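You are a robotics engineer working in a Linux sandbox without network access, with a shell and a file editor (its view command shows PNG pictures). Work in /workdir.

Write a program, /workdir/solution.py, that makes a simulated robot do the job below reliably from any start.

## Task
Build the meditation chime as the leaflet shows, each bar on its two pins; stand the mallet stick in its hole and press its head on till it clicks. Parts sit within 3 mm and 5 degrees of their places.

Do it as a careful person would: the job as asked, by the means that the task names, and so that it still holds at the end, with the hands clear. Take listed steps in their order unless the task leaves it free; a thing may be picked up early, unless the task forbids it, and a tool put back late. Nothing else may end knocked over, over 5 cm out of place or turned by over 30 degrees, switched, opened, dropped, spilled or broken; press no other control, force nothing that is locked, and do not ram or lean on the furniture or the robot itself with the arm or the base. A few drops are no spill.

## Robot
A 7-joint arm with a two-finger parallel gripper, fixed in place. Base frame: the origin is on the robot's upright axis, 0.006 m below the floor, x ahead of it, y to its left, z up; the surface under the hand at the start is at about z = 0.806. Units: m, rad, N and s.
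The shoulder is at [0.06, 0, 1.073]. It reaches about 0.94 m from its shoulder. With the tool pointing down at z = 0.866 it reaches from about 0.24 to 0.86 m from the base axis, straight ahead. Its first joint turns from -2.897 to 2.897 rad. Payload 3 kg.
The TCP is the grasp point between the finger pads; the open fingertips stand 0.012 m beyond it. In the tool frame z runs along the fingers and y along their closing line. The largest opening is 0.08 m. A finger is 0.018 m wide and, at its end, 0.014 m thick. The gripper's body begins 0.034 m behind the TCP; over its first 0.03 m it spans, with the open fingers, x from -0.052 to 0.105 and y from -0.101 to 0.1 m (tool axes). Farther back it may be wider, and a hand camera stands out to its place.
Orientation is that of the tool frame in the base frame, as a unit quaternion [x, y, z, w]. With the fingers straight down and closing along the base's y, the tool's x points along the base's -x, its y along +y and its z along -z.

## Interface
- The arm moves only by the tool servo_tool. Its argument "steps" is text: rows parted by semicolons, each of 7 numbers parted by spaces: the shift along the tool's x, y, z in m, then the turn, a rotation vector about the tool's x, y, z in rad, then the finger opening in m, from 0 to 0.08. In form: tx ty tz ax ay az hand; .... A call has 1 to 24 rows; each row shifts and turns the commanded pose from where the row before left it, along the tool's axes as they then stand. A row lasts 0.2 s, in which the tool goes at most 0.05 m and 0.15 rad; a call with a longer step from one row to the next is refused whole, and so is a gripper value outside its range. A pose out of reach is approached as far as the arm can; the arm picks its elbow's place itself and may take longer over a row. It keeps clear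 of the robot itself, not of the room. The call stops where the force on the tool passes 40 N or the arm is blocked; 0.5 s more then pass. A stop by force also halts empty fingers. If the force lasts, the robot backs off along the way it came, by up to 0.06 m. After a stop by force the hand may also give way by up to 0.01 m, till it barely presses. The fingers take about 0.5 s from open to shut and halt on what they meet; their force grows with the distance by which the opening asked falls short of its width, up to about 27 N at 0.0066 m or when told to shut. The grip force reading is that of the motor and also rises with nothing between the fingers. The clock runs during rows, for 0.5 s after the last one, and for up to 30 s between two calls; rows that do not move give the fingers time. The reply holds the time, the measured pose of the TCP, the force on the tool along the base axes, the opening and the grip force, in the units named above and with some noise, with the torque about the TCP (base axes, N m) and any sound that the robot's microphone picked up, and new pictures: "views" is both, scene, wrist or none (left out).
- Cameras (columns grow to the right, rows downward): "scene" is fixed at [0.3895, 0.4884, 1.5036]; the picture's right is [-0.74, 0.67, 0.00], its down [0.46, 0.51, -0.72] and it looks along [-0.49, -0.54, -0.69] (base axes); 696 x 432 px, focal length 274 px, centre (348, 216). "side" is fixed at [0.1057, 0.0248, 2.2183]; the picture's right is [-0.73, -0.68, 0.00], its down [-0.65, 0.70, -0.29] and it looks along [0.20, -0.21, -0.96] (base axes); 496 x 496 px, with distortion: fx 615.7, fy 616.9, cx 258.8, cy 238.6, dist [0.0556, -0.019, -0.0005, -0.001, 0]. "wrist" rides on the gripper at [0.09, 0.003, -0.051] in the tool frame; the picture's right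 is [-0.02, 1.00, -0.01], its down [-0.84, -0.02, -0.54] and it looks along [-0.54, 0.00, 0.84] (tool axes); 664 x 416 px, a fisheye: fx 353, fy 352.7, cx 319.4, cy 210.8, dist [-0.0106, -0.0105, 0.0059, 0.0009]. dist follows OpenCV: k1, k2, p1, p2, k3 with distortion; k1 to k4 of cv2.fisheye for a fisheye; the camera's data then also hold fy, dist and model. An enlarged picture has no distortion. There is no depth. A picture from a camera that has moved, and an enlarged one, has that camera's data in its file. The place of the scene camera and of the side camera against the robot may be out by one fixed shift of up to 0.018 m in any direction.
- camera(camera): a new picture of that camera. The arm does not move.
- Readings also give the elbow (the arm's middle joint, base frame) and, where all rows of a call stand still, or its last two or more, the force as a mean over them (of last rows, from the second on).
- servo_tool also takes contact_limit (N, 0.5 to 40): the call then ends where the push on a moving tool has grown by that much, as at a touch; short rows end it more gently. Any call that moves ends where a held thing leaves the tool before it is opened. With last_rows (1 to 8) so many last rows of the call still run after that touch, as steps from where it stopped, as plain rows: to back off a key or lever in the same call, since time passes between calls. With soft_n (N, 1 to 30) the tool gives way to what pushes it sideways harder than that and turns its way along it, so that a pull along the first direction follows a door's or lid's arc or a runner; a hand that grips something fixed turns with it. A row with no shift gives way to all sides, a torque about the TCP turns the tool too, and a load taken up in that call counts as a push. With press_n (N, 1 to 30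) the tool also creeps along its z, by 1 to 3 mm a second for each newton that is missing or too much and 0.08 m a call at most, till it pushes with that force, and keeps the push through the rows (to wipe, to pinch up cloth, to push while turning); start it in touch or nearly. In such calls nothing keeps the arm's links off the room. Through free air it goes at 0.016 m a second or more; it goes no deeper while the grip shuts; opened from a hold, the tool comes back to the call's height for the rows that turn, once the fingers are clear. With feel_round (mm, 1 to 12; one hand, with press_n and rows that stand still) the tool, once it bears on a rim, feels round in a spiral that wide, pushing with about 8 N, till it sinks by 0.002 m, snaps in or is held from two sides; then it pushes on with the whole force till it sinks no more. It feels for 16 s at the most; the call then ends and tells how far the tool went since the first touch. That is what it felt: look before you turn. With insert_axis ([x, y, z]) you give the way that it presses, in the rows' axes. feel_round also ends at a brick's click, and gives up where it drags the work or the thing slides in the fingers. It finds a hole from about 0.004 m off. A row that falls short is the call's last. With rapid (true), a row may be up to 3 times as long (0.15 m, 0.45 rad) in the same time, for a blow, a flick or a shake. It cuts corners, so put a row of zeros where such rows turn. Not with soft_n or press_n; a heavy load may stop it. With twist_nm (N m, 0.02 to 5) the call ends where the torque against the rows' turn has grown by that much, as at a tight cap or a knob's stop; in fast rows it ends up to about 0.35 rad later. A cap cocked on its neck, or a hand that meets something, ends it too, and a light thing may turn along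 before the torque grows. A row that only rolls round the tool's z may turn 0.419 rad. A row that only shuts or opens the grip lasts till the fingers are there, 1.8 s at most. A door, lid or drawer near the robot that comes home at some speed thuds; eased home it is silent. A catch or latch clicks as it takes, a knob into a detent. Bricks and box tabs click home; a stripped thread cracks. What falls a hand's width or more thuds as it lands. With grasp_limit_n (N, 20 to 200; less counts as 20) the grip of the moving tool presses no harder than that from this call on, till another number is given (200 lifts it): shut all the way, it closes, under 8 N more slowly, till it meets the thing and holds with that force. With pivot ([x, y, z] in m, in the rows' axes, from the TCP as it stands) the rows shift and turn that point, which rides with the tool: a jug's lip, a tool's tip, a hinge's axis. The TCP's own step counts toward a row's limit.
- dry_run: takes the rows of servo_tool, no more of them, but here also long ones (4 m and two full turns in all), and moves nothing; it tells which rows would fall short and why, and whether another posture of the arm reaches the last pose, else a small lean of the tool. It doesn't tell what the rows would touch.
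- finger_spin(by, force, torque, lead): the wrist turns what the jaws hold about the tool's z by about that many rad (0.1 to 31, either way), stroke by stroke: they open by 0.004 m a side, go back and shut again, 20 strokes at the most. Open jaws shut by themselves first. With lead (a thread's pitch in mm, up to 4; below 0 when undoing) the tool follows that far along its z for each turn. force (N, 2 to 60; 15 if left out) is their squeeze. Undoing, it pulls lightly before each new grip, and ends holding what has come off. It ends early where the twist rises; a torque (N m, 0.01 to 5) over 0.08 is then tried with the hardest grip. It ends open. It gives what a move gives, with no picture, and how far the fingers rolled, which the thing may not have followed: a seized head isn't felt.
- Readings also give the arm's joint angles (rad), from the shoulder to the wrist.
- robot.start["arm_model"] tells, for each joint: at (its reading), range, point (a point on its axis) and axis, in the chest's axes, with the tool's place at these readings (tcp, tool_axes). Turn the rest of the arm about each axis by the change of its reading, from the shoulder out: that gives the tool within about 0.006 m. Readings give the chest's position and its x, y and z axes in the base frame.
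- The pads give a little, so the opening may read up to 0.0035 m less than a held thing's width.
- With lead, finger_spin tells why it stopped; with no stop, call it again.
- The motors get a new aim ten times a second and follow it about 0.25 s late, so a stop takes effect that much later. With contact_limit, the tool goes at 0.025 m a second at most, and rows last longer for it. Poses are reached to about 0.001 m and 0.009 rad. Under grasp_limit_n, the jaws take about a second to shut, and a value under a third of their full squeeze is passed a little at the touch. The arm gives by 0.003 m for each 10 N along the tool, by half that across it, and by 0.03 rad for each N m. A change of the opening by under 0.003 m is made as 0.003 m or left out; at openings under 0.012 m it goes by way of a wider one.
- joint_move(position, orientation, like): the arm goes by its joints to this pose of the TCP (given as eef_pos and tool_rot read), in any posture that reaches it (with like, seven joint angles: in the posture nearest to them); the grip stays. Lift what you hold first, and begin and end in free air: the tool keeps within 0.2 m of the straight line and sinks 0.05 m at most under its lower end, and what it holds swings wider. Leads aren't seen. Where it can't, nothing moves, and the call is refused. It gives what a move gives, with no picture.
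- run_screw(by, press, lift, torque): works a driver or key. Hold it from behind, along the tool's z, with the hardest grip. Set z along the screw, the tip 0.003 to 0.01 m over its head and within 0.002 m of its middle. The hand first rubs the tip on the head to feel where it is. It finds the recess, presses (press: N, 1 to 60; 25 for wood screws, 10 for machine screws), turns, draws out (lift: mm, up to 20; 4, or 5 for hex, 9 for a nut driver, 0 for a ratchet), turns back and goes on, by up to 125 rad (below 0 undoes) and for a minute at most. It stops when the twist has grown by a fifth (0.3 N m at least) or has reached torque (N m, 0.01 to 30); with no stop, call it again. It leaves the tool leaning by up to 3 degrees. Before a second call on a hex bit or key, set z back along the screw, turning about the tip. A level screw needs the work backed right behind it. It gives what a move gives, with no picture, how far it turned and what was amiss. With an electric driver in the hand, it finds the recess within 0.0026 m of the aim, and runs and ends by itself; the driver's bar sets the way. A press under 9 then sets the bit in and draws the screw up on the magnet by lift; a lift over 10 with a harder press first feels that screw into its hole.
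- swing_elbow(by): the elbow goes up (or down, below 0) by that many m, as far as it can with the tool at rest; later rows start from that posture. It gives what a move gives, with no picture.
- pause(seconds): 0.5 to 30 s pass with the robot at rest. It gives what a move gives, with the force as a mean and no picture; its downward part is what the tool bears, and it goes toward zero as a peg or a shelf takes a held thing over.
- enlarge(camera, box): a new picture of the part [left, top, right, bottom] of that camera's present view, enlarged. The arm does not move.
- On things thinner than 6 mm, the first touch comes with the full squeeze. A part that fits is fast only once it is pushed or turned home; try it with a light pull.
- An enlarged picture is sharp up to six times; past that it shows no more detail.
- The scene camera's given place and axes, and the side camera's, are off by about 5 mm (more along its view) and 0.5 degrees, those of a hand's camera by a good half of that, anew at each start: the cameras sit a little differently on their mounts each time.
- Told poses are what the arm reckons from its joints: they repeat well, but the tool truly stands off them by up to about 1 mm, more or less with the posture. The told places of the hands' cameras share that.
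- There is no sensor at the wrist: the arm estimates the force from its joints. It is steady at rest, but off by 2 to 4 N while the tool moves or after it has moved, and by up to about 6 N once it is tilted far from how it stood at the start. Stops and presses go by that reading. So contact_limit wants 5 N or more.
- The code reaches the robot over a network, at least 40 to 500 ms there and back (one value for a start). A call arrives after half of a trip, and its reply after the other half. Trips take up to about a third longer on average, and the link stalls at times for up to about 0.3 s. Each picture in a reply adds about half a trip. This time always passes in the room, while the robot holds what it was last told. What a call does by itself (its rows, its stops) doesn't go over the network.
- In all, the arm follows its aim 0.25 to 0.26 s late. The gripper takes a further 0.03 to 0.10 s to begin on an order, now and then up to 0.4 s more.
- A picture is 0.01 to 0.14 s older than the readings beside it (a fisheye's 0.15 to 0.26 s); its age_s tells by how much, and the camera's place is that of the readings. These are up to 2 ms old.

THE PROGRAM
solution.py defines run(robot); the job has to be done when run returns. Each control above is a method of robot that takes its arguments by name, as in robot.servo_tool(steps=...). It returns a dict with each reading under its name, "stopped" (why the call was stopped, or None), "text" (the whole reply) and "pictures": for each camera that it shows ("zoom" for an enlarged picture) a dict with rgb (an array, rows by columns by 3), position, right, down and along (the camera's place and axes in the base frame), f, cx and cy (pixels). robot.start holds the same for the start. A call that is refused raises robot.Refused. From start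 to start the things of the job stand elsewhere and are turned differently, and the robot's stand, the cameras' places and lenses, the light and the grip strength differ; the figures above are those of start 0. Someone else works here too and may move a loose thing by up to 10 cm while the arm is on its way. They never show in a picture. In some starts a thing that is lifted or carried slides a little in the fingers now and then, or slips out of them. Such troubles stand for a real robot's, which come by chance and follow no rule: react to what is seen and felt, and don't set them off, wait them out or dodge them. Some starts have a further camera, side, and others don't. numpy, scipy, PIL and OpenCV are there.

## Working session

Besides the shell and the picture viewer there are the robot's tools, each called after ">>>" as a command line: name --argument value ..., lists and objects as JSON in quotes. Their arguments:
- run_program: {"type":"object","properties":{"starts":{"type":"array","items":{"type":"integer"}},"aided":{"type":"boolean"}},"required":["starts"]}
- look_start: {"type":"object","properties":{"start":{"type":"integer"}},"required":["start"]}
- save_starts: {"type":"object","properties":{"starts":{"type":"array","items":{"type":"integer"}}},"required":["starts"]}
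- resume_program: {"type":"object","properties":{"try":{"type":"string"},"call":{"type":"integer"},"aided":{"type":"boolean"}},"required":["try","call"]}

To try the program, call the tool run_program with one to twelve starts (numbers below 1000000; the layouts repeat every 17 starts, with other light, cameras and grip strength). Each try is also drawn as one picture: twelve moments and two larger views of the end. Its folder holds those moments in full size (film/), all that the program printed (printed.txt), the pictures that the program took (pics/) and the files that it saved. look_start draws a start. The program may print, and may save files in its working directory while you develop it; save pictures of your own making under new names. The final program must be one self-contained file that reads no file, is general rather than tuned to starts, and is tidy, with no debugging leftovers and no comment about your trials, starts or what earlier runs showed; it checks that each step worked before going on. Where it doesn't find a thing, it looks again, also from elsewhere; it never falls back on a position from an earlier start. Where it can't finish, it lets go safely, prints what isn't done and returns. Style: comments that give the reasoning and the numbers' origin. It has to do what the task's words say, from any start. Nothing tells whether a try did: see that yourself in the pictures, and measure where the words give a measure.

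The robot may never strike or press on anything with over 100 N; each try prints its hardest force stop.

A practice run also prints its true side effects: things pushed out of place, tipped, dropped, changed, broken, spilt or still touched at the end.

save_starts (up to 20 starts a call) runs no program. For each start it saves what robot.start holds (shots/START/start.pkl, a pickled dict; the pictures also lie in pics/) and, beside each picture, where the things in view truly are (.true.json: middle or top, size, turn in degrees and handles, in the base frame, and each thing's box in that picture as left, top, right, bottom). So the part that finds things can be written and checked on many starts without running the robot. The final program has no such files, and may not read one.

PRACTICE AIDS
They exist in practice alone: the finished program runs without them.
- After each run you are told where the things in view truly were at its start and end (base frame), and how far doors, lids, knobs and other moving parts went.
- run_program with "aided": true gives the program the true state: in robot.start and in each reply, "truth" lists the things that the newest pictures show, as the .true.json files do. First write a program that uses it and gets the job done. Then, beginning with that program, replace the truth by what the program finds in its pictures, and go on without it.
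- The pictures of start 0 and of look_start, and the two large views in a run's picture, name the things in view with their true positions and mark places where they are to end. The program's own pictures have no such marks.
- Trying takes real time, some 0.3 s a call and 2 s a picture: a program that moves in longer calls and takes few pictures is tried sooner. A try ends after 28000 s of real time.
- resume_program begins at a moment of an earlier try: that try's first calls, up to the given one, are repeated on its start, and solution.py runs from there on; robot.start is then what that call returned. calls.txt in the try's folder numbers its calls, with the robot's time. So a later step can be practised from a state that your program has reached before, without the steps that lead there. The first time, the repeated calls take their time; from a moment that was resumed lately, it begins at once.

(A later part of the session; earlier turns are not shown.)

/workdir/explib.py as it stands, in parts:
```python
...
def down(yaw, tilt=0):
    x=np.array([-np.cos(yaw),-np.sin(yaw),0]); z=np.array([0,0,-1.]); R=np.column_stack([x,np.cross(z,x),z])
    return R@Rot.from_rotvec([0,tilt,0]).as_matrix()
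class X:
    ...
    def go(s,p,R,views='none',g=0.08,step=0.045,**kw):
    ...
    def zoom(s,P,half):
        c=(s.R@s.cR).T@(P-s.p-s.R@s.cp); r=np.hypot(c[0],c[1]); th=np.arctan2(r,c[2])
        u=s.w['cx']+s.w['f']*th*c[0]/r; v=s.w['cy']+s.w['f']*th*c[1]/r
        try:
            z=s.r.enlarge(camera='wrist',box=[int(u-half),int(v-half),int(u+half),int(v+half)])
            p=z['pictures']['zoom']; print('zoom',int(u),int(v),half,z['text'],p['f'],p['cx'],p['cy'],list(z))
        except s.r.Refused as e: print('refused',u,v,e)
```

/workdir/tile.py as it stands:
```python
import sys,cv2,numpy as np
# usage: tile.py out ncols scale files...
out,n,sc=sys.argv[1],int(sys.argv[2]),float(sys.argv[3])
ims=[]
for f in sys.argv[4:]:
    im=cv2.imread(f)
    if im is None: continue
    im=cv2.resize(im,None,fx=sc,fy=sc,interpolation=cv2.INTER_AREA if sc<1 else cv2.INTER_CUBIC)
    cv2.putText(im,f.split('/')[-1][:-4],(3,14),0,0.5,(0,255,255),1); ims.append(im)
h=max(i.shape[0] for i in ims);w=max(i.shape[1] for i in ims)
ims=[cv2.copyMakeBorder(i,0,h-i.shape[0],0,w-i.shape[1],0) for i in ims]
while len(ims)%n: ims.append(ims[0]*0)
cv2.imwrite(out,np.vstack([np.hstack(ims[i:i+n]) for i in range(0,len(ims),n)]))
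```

```bash
cd /workdir && python3 -c "import matplotlib; print('mpl')"; python3 -c "import torch"; python3 -c "import sklearn"; python3 -c "import cv2,scipy,numpy; print(cv2.__version__,scipy.__version__,numpy.__version__)"; python3 -c "
import pickle,numpy as np
from scipy.spatial.transform import Rotation as Rot
np.set_printoptions(precision=1,suppress=True,linewidth=200)
L=pickle.load(open('runs/004_start4/log.pkl','rb'))
p0=L[0][0];R0=L[0][1]
E=[];
for i,(p,R,mp,mq,j,f) in enumerate(L):
    Rm=Rot.from_quat(mq).as_matrix()
    E.append(np.r_[(np.array(mp)-p)*1000,Rot.from_matrix(Rm@R.T).as_rotvec()*1000])
    if i<10 or 51<=i<60 or 100<=i<125 or 150<=i<170:print(i,(p-p0)*1000,np.array(mp)*1000,Rot.from_matrix(R@R0.T).as_rotvec()*1000,Rot.from_matrix(Rm@R0.T).as_rotvec()*1000,E[-1])
E=np.array(E)
for a in range(4): print(E[1+50*a:51+50*a].mean(0),E[1+50*a:51+50*a].std(0)*10)
"
```

```text
4.12.0 1.16.1 2.3.5
0 [0. 0. 0.] [452.8  40.5 984.1] [0. 0. 0.] [ 2.3 -3.4 -2.7] [-0.1 -0.1 -0.2  2.3 -3.4 -2.7]
1 [ 0.5 -0.5  2.6] [453.9  40.6 986.5] [0. 0. 0.] [ 2.3 -3.4 -2.7] [ 0.5  0.5 -0.4  2.3 -3.4 -2.7]
2 [ 0.9 -2.7  4. ] [453.3  38.  988.6] [0. 0. 0.] [ 2.3 -3.4 -2.7] [-0.5  0.1  0.3  2.3 -3.4 -2.7]
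3 [6.1 1.1 1.2] [459.   41.7 985. ] [0. 0. 0.] [ 2.3 -3.4 -2.7] [-0.  -0.  -0.5  2.3 -3.4 -2.7]
4 [ 1.1 -1.4  1.4] [453.6  38.8 985.8] [0. 0. 0.] [ 2.3 -3.4 -2.7] [-0.4 -0.4  0.1  2.3 -3.4 -2.7]
5 [-8.2 -2.3 -3.6] [445.2  38.1 981. ] [0. 0. 0.] [ 2.3 -3.4 -2.7] [ 0.5 -0.2  0.3  2.3 -3.4 -2.7]
6 [-11.2  -4.4  -4.9] [442.2  35.8 979. ] [0. 0. 0.] [ 2.3 -3.4 -2.7] [ 0.5 -0.4 -0.4  2.3 -3.4 -2.7]
7 [-9.5 -0.3 -5.4] [443.   40.3 979.2] [0. 0. 0.] [ 2.3 -3.4 -2.7] [-0.4 -0.   0.3  2.3 -3.4 -2.7]
8 [-4.  -2.9 -4. ] [448.8  37.3 980.2] [0. 0. 0.] [ 2.  -1.5 -2.7] [-0.1 -0.4 -0.1  2.  -1.5 -2.7]
9 [-0.4 -2.5 -7. ] [452.6  38.1 977.9] [0. 0. 0.] [ 2.3 -3.4 -2.7] [ 0.1  0.   0.6  2.3 -3.4 -2.7]
51 [-39.6  17.9  59.6] [ 413.1   58.3 1043.8] [ -7.2   2.1 -21.2] [ -8.2  -1.  -20.8] [-0.2 -0.2 -0.1 -1.  -3.   0.4]
52 [-39.6  17.9  59.6] [ 413.2   58.3 1043.9] [-19.9   1.8 -58.4] [-20.6   1.2 -59.3] [-0.1 -0.2  0.  -0.7 -0.6 -0.9]
53 [-39.6  17.9  59.6] [ 413.1   58.3 1043.8] [-12.3  -0.3 -88. ] [-10.5   0.7 -85.3] [-0.2 -0.2 -0.1  1.9  1.   2.7]
54 [-39.6  17.9  59.6] [ 413.3   58.  1044.2] [-72.8   9.9 -95.4] [-74.2   7.3 -93.3] [ 0.  -0.5  0.3 -1.5 -2.4  2.2]
55 [-39.6  17.9  59.6] [ 413.3   58.3 1043.9] [-85.9   1.7 -50.3] [-83.2  -0.1 -48.8] [ 0.  -0.2  0.   2.7 -1.9  1.5]
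56 [-39.6  17.9  59.6] [ 413.5   58.4 1044. ] [-87.2   5.4 -87.3] [-83.8   3.8 -85.1] [ 0.2 -0.1  0.1  3.3 -1.7  2.3]
57 [-39.6  17.9  59.6] [ 413.8   58.4 1043.9] [-47.1  29.  -59.5] [-45.2  29.9 -59. ] [ 0.5 -0.1  0.   1.9  0.9  0.5]
58 [-39.6  17.9  59.6] [ 413.3   58.5 1043.8] [-46.7  51.7 -49.7] [-43.9  48.3 -51.1] [ 0.   0.  -0.1  2.7 -3.5 -1.4]
59 [-39.6  17.9  59.6] [ 413.2   58.5 1043.8] [-30.4  49.1 -86.2] [-33.8  47.8 -85.3] [-0.1  0.  -0.1 -3.4 -1.2  1. ]
100 [-39.6  17.9  59.6] [ 413.2   58.3 1043.9] [  -7.9 -117.6 -393.6] [  -7.3 -114.9 -395.6] [-0.1 -0.2  0.   1.2  2.5 -2. ]
101 [-39.2  18.1  59.8] [ 413.5   59.3 1043.7] [  -7.9 -117.6 -393.6] [  -7.3 -114.9 -395.6] [-0.2  0.6 -0.4  1.2  2.5 -2. ]
102 [-40.7  18.3  59.8] [ 412.6   59.4 1043.8] [  -7.9 -117.6 -393.6] [  -7.3 -114.9 -395.6] [ 0.4  0.5 -0.3  1.2  2.5 -2. ]
103 [-40.7  18.   59.8] [ 412.4   58.2 1043.8] [  -7.9 -117.6 -393.6] [  -7.3 -114.9 -395.6] [ 0.2 -0.4 -0.3  1.2  2.5 -2. ]
104 [-40.6  17.9  59.6] [ 412.4   58.3 1043.8] [  -7.9 -117.6 -393.6] [  -7.3 -114.9 -395.6] [ 0.1 -0.2 -0.1  1.2  2.5 -2. ]
105 [-40.1  17.5  60. ] [ 413.5   58.2 1044. ] [  -7.9 -117.6 -393.6] [  -7.3 -114.9 -395.6] [ 0.7  0.1 -0.3  1.2  2.5 -2. ]
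106 [-40.   17.1  59.9] [ 413.4   58.3 1044.1] [  -7.9 -117.6 -393.6] [  -7.3 -114.9 -395.6] [ 0.5  0.6 -0.1  1.2  2.5 -2. ]
107 [-40.4  17.4  60. ] [ 413.4   58.2 1044.1] [  -7.9 -117.6 -393.6] [  -7.3 -114.9 -395.6] [ 0.9  0.2 -0.2  1.2  2.5 -2. ]
108 [-40.6  17.   60.2] [ 412.1   57.5 1045. ] [  -7.9 -117.6 -393.6] [  -7.3 -114.9 -395.6] [-0.2 -0.1  0.5  1.2  2.5 -2. ]
109 [-40.2  16.9  60.3] [ 413.3   57.3 1044.6] [  -7.9 -117.6 -393.6] [  -7.3 -114.9 -395.6] [ 0.6 -0.2 -0.   1.2  2.5 -2. ]
110 [-40.4  16.9  60.2] [ 413.3   57.4 1044.8] [  -7.9 -117.6 -393.6] [  -7.3 -114.9 -395.6] [ 0.8 -0.1  0.3  1.2  2.5 -2. ]
111 [-40.2  16.3  60.5] [ 413.3   57.4 1044.8] [  -7.9 -117.6 -393.6] [  -7.3 -114.9 -395.6] [ 0.6  0.5  0.   1.2  2.5 -2. ]
112 [-40.3  16.5  60.3] [ 413.3   57.4 1044.8] [  -7.9 -117.6 -393.6] [  -7.3 -114.9 -395.6] [ 0.7  0.3  0.2  1.2  2.5 -2. ]
113 [-40.2  16.1  60.8] [ 413.    56.1 1044.8] [  -7.9 -117.6 -393.6] [  -7.3 -114.9 -395.6] [ 0.3 -0.6 -0.3  1.2  2.5 -2. ]
114 [-40.9  15.6  60.9] [ 412.    56.4 1044.9] [  -7.9 -117.6 -393.6] [  -7.3 -114.9 -395.6] [-0.   0.2 -0.3  1.2  2.5 -2. ]
115 [-40.3  15.7  60.8] [ 413.2   56.3 1044.9] [  -7.9 -117.6 -393.6] [  -7.3 -114.9 -395.6] [ 0.6 -0.  -0.2  1.2  2.5 -2. ]
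116 [-40.9  15.7  60.8] [ 412.1   56.4 1045. ] [  -7.9 -117.6 -393.6] [  -7.3 -114.9 -395.6] [ 0.1  0.1 -0.1  1.2  2.5 -2. ]
117 [-40.2  15.9  60.2] [ 412.9   56.3 1044.9] [  -7.9 -117.6 -393.6] [  -7.3 -114.9 -395.6] [ 0.2 -0.2  0.4  1.2  2.5 -2. ]
118 [-39.4  15.8  59.8] [ 414.1   56.  1043.9] [  -7.9 -117.6 -393.6] [  -7.3 -114.9 -395.6] [ 0.6 -0.4 -0.2  1.2  2.5 -2. ]
119 [-38.8  15.7  59.7] [ 414.   56. 1044.] [  -7.9 -117.6 -393.6] [  -7.3 -114.9 -395.6] [-0.1 -0.3  0.   1.2  2.5 -2. ]
120 [-38.7  16.1  60.1] [ 414.    56.  1043.9] [  -7.9 -117.6 -393.6] [  -7.3 -114.9 -395.6] [-0.2 -0.7 -0.5  1.2  2.5 -2. ]
121 [-39.3  16.9  60.5] [ 414.1   57.3 1044.9] [  -7.9 -117.6 -393.6] [  -7.3 -114.9 -395.6] [ 0.5 -0.2  0.1  1.2  2.5 -2. ]
122 [-39.4  16.6  60.1] [ 414.1   57.3 1044.9] [  -7.9 -117.6 -393.6] [  -7.3 -114.9 -395.6] [ 0.6  0.1  0.5  1.2  2.5 -2. ]
123 [-39.4  16.3  59.8] [ 414.3   57.2 1043.9] [  -7.9 -117.6 -393.6] [  -7.3 -114.9 -395.6] [ 0.8  0.3 -0.2  1.2  2.5 -2. ]
124 [-39.   16.4  59.6] [ 414.3   57.2 1043.9] [  -7.9 -117.6 -393.6] [  -7.3 -114.9 -395.6] [ 0.4  0.2 -0.   1.2  2.5 -2. ]
150 [-38.9  19.7  59.4] [ 414.2   60.1 1044.2] [  -7.9 -117.6 -393.6] [  -7.3 -114.9 -395.6] [ 0.2 -0.2  0.5  1.2  2.5 -2. ]
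151 [-38.9  19.7  59.4] [ 414.2   60.1 1044.2] [  -6.8 -115.7 -390.2] [  -7.3 -114.9 -395.6] [ 0.2 -0.2  0.5  0.   0.8 -5.4]
152 [-38.9  19.7  59.4] [ 414.2   60.1 1044.2] [  -7.1 -117.2 -393.5] [  -7.3 -114.9 -395.6] [ 0.2 -0.2  0.5  0.4  2.2 -2.1]
153 [-38.9  19.7  59.4] [ 414.2   60.1 1044.2] [ -11.6 -113.2 -393.6] [  -7.3 -114.9 -395.6] [ 0.2 -0.2  0.5  4.  -2.5 -1.7]
154 [-38.9  19.7  59.4] [ 414.2   60.1 1044.2] [  -7.9 -117.7 -401.6] [  -7.3 -114.9 -403.6] [ 0.2 -0.2  0.5  1.3  2.6 -1.9]
155 [-38.9  19.7  59.4] [ 414.2   60.1 1044.2] [ -12.7 -114.1 -397.1] [  -7.3 -114.9 -403.6] [ 0.2 -0.2  0.5  5.5 -2.  -6.2]
156 [-38.9  19.7  59.4] [ 414.2   60.1 1044.2] [ -10.8 -117.  -397.7] [  -7.3 -114.9 -403.6] [ 0.2 -0.2  0.5  4.2  1.2 -5.7]
157 [-38.9  19.7  59.4] [ 414.2   60.1 1044.2] [ -12.3 -118.5 -407.6] [  -7.3 -114.9 -403.6] [ 0.2 -0.2  0.5  5.4  2.6  4.3]
158 [-38.9  19.7  59.4] [ 414.2   60.2 1044.2] [ -15.1 -120.  -401.4] [ -17.2 -116.4 -401.6] [ 0.2 -0.1  0.5 -1.3  3.9 -0.3]
159 [-38.9  19.7  59.4] [ 414.2   60.2 1044.2] [ -15.7 -114.3 -402.9] [ -17.2 -116.4 -401.6] [ 0.2 -0.1  0.5 -2.  -1.7  1.3]
160 [-38.9  19.7  59.4] [ 414.1   60.3 1044.2] [ -13.5 -129.9 -401.2] [ -17.1 -130.6 -401.5] [ 0.1  0.   0.5 -3.7  0.1 -0.5]
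161 [-38.9  19.7  59.4] [ 414.4   60.2 1044. ] [ -12.9 -122.5 -403.2] [ -16.6 -120.4 -401.5] [ 0.4 -0.1  0.3 -3.3  2.9  1.4]
162 [-38.9  19.7  59.4] [ 414.4   60.2 1044.1] [ -12.2 -125.2 -408. ] [ -18.6 -120.7 -401.5] [ 0.4 -0.1  0.4 -5.7  5.8  6. ]
163 [-38.9  19.7  59.4] [ 414.4   60.2 1044.1] [ -14.4 -127.2 -402.4] [ -18.6 -120.7 -401.5] [ 0.4 -0.1  0.4 -2.9  7.2  0.6]
164 [-38.9  19.7  59.4] [ 414.3   60.2 1044.1] [ -13.7 -130.3 -401.8] [ -17.1 -130.6 -401.5] [ 0.3 -0.1  0.4 -3.4  0.4  0.2]
165 [-38.9  19.7  59.4] [ 414.2   60.2 1044.1] [ -12.  -132.8 -397.4] [ -17.1 -130.6 -401.5] [ 0.2 -0.1  0.4 -4.3  3.1 -4.4]
166 [-38.9  19.7  59.4] [ 414.2   60.2 1044.1] [ -19.1 -135.1 -394.2] [ -17.1 -130.6 -393.5] [ 0.2 -0.1  0.4  2.8  4.1  0.9]
167 [-38.9  19.7  59.4] [ 414.3   60.4 1044.1] [ -24.3 -134.8 -388.7] [ -25.1 -131.8 -391.4] [ 0.3  0.1  0.4  0.   3.  -2.8]
168 [-38.9  19.7  59.4] [ 414.2   60.3 1044.1] [ -21.4 -141.1 -391.8] [ -25.9 -140.2 -393.5] [ 0.2  0.   0.4 -4.1  1.7 -2. ]
169 [-38.9  19.7  59.4] [ 414.2   60.1 1044.1] [ -16.8 -139.  -392.2] [ -15.9 -138.7 -393.5] [ 0.2 -0.2  0.4  1.   0.1 -1.3]
[-0.1 -0.1 -0.1  2.  -3.1 -2.6] [3.4 2.8 3.3 7.1 8.8 4.7]
[ 0.1  0.  -0.  -0.2 -0.2  0.2] [ 2.8  2.6  2.5 25.1 25.3 23.5]
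[ 0.3 -0.2  0.   1.2  2.5 -2. ] [3.2 3.7 3.  0.  0.  0. ]
[ 0.4 -0.2  0.4 -0.6  0.3 -0. ] [ 1.7  1.   0.4 29.9 28.4 31.6]Traceback (most recent call last):
  File "<string>", line 1, in <module>
    import matplotlib; print('mpl')
    ^^^^^^^^^^^^^^^^^
ModuleNotFoundError: No module named 'matplotlib'
Traceback (most recent call last):
  File "<string>", line 1, in <module>
    import torch
ModuleNotFoundError: No module named 'torch'
Traceback (most recent call last):
  File "<string>", line 1, in <module>
    import sklearn
ModuleNotFoundError: No module named 'sklearn'
```

```bash
cd /workdir
cat explib.py - > solution.py <<'EOF'
def run(robot):
    x=X(robot); T=robot.start['truth']
    sc=robot.start['pictures']['scene']
    P=np.array([0.42,-0.05,1.13]); meta=[]
    d=P+Z*0.05-sc['position']; d/=np.linalg.norm(d); z=-Z+d*d[2]; z/=np.linalg.norm(z)
    def szoom(Q,h):
        c=Q-sc['position']; u=sc['cx']+sc['f']*(c@sc['right'])/(c@sc['along']); v=sc['cy']+sc['f']*(c@sc['down'])/(c@sc['along'])
        v=max(v,h)
        r=robot.enlarge(camera='scene',box=[int(u-h),int(v-h),int(u+h),int(v+h)]); meta.append((r['pictures']['zoom'],x.p,x.R))
    for R in (np.column_stack([-d,np.cross(z,-d),z]),np.column_stack([np.cross(d,z),d,z])):
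        x.go(P,R,g=0.03); szoom(P-z*0.08,95); szoom(P-z*0.02,35)
    pickle.dump(meta,open('hand.pkl','wb'))
    base=[t for t in T if t['name']=='chime base'][0]
    c=np.array(base['centre']); a=np.radians(base['yaw']); u=np.array([np.cos(a),np.sin(a),0]); v=np.array([-u[1],u[0],0])
    ya=a+np.pi/2
    def look(Q,dist,yaw,tilt,half,g=0.08):
        R=down(yaw,tilt); C=Q-R@x.cR[:,2]*dist
        p=C-R@x.cp
        if np.linalg.norm(p-x.p)>0.1: 
            x.go(np.r_[x.p[:2],max(1.02,x.p[2])],x.R); x.go(np.r_[p[:2],max(1.02,p[2])],R)
        x.go(p,R,g=g)
        for h in half: x.zoom(Q,h)
    top=c+Z*0.012
    for yaw,t in ((-1.2,0),(0,-0.15),(0,0.55),(1.57,0.4),(2.9,0.1)):
        look(top,0.28,ya+yaw,t,[190])
        x.zoom(top+u*0.11,70); x.zoom(top-u*0.12,70)
    b=np.array([0.593,-0.009,0.825])
    for yaw,t in ((1.57,0.1),(0,0.5),(0,-0.15)):
        look(b,0.26,ya+yaw,t,[190]); x.zoom(b+u*0.1,60); x.zoom(b-u*0.1,60)
    for b in ([0.611,-0.194,0.88],):
        for yaw,t in ((0,-0.2),(-1.2,-0.1),(1.2,0)): look(np.array(b),0.22,ya+yaw,t,[130])
    for b in ([0.375,-0.32,0.82],[0.45,0.31,0.82]):
        for yaw,t in ((0,0),(0,0.55),(1.3,0.1)): look(np.array(b),0.22,ya+yaw,t,[190])
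    for b in ([0.638,0.271,0.808],):
        for yaw,t in ((0,-0.3),(1.2,0)): look(np.array(b),0.2,ya+yaw,t,[50])
    x.go(top+Z*0.2,down(ya),g=0.03,views='wrist'); robot.enlarge(camera='wrist',box=[240,310,345,415]); robot.enlarge(camera='wrist',box=[345,310,450,415])
EOF
```

```text
(no output)
```

>>> run_program --starts '[4]' --aided true

```text
start 4: the program ran to its end; ended at 90 s after 81 calls; force stops 0; side effects: none; picture: runs/005_start4/film.png
truly, at the start (base frame, m): chime base middle [0.421, -0.02, 0.821], turned -92.0 degrees; pin bridge middle [0.593, -0.009, 0.821], turned 87.0 degrees; pin bridge middle [0.644, -0.004, 0.821], turned -100.0 degrees; chime bar middle [0.475, 0.407, 0.817], turned 71.0 degrees; chime bar middle [0.375, -0.311, 0.817], turned 101.0 degrees; chime bar middle [0.453, 0.297, 0.817], turned -94.0 degrees; chime bar middle [0.437, 0.215, 0.817], turned -83.0 degrees; chime bar middle [0.376, -0.232, 0.817], turned -104.0 degrees; chime bar middle [0.445, 0.337, 0.817], turned 84.0 degrees; chime bar middle [0.374, -0.409, 0.817], turned 102.0 degrees; chime bar middle [0.371, -0.358, 0.817], turned 90.0 degrees; mallet stick middle [0.611, -0.194, 0.88], turned 28.0 degrees; mallet head middle [0.638, 0.271, 0.808], turned 164.0 degrees; bar board middle [0.451, 0.311, 0.804], turned -99.0 degrees; bridge board middle [0.621, -0.01, 0.81], turned -93.0 degrees
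truly, at the end (base frame, m): chime base middle [0.421, -0.02, 0.821], turned -92.0 degrees; pin bridge middle [0.593, -0.009, 0.821], turned 87.0 degrees; pin bridge middle [0.644, -0.004, 0.821], turned -100.0 degrees; chime bar middle [0.475, 0.407, 0.817], turned 71.0 degrees; chime bar middle [0.375, -0.311, 0.817], turned 101.0 degrees; chime bar middle [0.453, 0.297, 0.817], turned -94.0 degrees; chime bar middle [0.437, 0.215, 0.817], turned -83.0 degrees; chime bar middle [0.376, -0.232, 0.817], turned -104.0 degrees; chime bar middle [0.445, 0.337, 0.817], turned 84.0 degrees; chime bar middle [0.374, -0.409, 0.817], turned 102.0 degrees; chime bar middle [0.371, -0.358, 0.817], turned 90.0 degrees; mallet stick middle [0.611, -0.194, 0.88], turned 28.0 degrees; mallet head middle [0.638, 0.271, 0.808], turned 164.0 degrees; bridge board middle [0.621, -0.01, 0.81], turned -93.0 degrees; middle bench drawer middle [0.517, -0.025, 0.664], slid to 0.0 (shut 0.0, open 0.36); bar board middle [0.381, -0.333, 0.804], turned -93.0 degrees
truly, parts that move: middle bench drawer slides from 0 (shut) to 360 (open) mm: 0 at the start, 0 to 0 on the way, 0 at the end; add key slides from 0 (shut) to 2 (open) mm: -0 at the start, -0 to -0 on the way, -0 at the end; start key slides from 0 (shut) to 2 (open) mm: -0 at the start, -0 to -0 on the way, -0 at the end; mat spray trigger turns from 0 (shut) to 20 (open) degrees: -0 at the start, -0 to -0 on the way, -0 at the end
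 of its own 793.9 334.1 330.4 ['stopped', 'text', '2.31 times; it has an f, cx and cy of its own', 'truth', 'pictures']
err mm [-0.1  0.  -0.4] mrad [ 0.   0.  -2.8] [1.7, 0.4, -3.4] None
err mm [ 0.9 -0.4  0.5] mrad [-0.  -2.   0.9] [0.3, -0.3, 1.0] None
err mm [-0.7  0.1 -0.2] mrad [-0.  -2.   0.9] [0.4, 0.1, -0.1] None
zoom 329 207 190 1.38 times; it has an f, cx and cy of its own 473.7 333.6 330.8 ['stopped', 'text', '1.38 times; it has an f, cx and cy of its own', 'truth', 'pictures']
err mm [-0.   0.3  0.4] mrad [-2.   5.  -1.9] [0.3, -1.5, -1.9] None
zoom 329 207 190 1.38 times; it has an f, cx and cy of its own 473.7 333.6 330.8 ['stopped', 'text', '1.38 times; it has an f, cx and cy of its own', 'truth', 'pictures']
err mm [ 0.5  0.  -0.2] mrad [1.3 0.2 1.5] [-0.5, 0.6, -0.7] None
zoom 330 206 190 1.38 times; it has an f, cx and cy of its own 474.1 331.4 333.0 ['stopped', 'text', '1.38 times; it has an f, cx and cy of its own', 'truth', 'pictures']
err mm [ 0.1  0.1 -0.1] mrad [-1.2  1.6 -0.1] [-0.8, 0.5, 0.6] None
err mm [-1.3  0.   0.3] mrad [-2.  -2.   0.9] [0.5, -0.3, -2.9] None
err mm [ 0.3 -0.2  0.2] mrad [ 6.  -0.1  0.9] [0.9, 0.3, 1.1] None
zoom 328 206 190 1.37 times; it has an f, cx and cy of its own 472.9 335.9 333.0 ['stopped', 'text', '1.37 times; it has an f, cx and cy of its own', 'truth', 'pictures']
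err mm [0.4 0.1 0.5] mrad [-1.6 -3.3  0. ] [-0.6, -1.2, -1.7] None
zoom 329 205 190 1.37 times; it has an f, cx and cy of its own 473.4 333.6 335.2 ['stopped', 'text', '1.37 times; it has an f, cx and cy of its own', 'truth', 'pictures']
err mm [-0.  -0.3  0.4] mrad [ 1.7  2.9 -1.5] [0.8, 0.5, -2.7] None
zoom 329 206 190 1.38 times; it has an f, cx and cy of its own 473.7 333.6 332.9 ['stopped', 'text', '1.38 times; it has an f, cx and cy of its own', 'truth', 'pictures']
err mm [ 0.   0.6 -0.2] mrad [0. 0. 0.] [-0.6, -0.5, -0.4] None
err mm [0.8 0.1 0.1] mrad [-2.8  1.   0.1] [1.6, -0.5, -0.6] None
err mm [-0.1 -0.5  0.1] mrad [-2.8  1.   0.1] [0.4, 0.2, 0.0] None
zoom 331 206 50 6.54 times; it has an f, cx and cy of its own 2251.9 323.3 334.9 ['stopped', 'text', '6.54 times; it has an f, cx and cy of its own', 'truth', 'pictures']
err mm [-0.4 -0.3  0.3] mrad [ 6.1  1.6 -0.2] [-1.0, 1.5, -0.8] None
zoom 328 206 50 6.54 times; it has an f, cx and cy of its own 2251.9 344.4 334.9 ['stopped', 'text', '6.54 times; it has an f, cx and cy of its own', 'truth', 'pictures']
err mm [-1.   0.9 -0.1] mrad [-2.1 -6.   0.9] [0.9, 1.4, -1.9] None
```

```bash
cd /workdir && sed -i "s/; print('zoom'.*$//; s/^        print('err mm'.*$/        if s.st['stopped']: print(s.st['stopped'])/" explib.py && ls runs/005_start4/pics/*.png | xargs -n1 basename | tr '\n' ' '; python3 - <<'EOF'
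import pickle,numpy as np,cv2
M=pickle.load(open('runs/005_start4/hand.pkl','rb'))
out=[]
for k,(z,p,R) in enumerate(M):
    ax=R[:,1] if k<2 else R[:,0]
    if k%2==0: A=np.arange(-0.16,0.16,0.0005); B=np.arange(-0.27,0.05,0.0005); g=20
    else: A=np.arange(-0.064,0.064,0.0002); B=np.arange(-0.088,0.04,0.0002); g=10
    A=A[:640];B=B[:640]
    P=p+A[None,:,None]*ax+B[:,None,None]*R[:,2]-z['position']
    u=z['cx']+z['f']*(P@z['right'])/(P@z['along']); v=z['cy']+z['f']*(P@z['down'])/(P@z['along'])
    im=cv2.remap(z['rgb'][...,::-1].copy(),u.astype('f4'),v.astype('f4'),cv2.INTER_LINEAR); im=(255*(im/255.)**1.5).astype('u1'); o=im.copy()
    for t in range(-300,300,g):
        i=int(round((t/1000-A[0])/(A[1]-A[0]))); j=int(round((t/1000-B[0])/(A[1]-A[0])))
        cv2.line(o,(i,0),(i,640),(255,0,0),1); cv2.line(o,(0,j),(640,j),(255,0,0),1)
        for m in (im,o): cv2.putText(m,str(t),(i,635),0,0.35,(0,255,255)); cv2.putText(m,str(t),(0,j),0,0.35,(0,255,255))
    out.append(cv2.addWeighted(im,0.7,o,0.3,0))
cv2.imwrite('v/a.png',np.vstack([np.hstack(out[:2]),np.hstack(out[2:])]))
EOF
```

```text
000_scene.png 000_side.png 000_wrist.png 002_zoom.png 003_zoom.png 006_zoom.png 007_zoom.png 011_zoom.png 013_zoom.png 018_zoom.png 019_zoom.png 020_zoom.png 024_zoom.png 025_zoom.png 026_zoom.png 029_zoom.png 030_zoom.png 033_zoom.png 034_zoom.png 035_zoom.png 040_zoom.png 041_zoom.png 042_zoom.png 044_zoom.png 045_zoom.png 046_zoom.png 051_zoom.png 052_zoom.png 053_zoom.png 058_zoom.png 061_zoom.png 063_zoom.png 068_zoom.png 071_zoom.png 073_zoom.png 078_zoom.png 080_zoom.png 083_zoom.png 088_zoom.png 090_zoom.png 091_wrist.png 093_zoom.png 094_zoom.png 
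```

View /workdir/v/a.png

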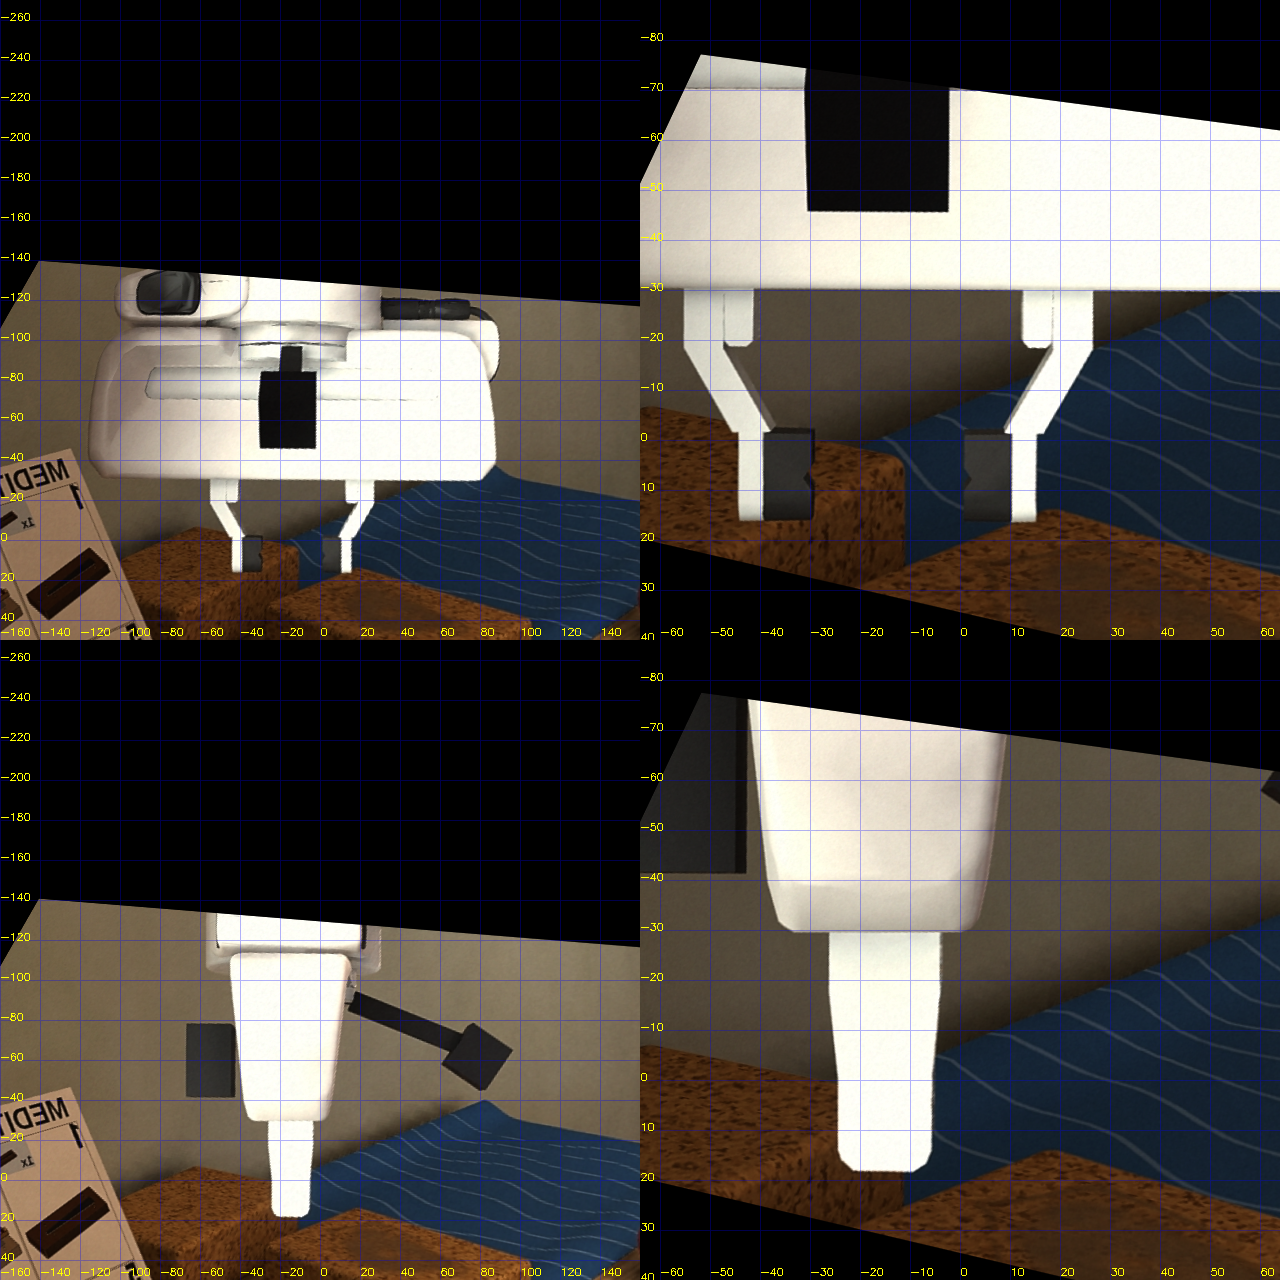

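```bash
cd /workdir
P=runs/005_start4/pics; python3 tile.py v/a.png 6 0.45 $P/0{18,19,24,25,26,29,30,33,34,35,40,41,44,45,46,51,52,53,58,61,63,68,71,73,88,90,93,94}_zoom.png
```

```text
(no output)
```

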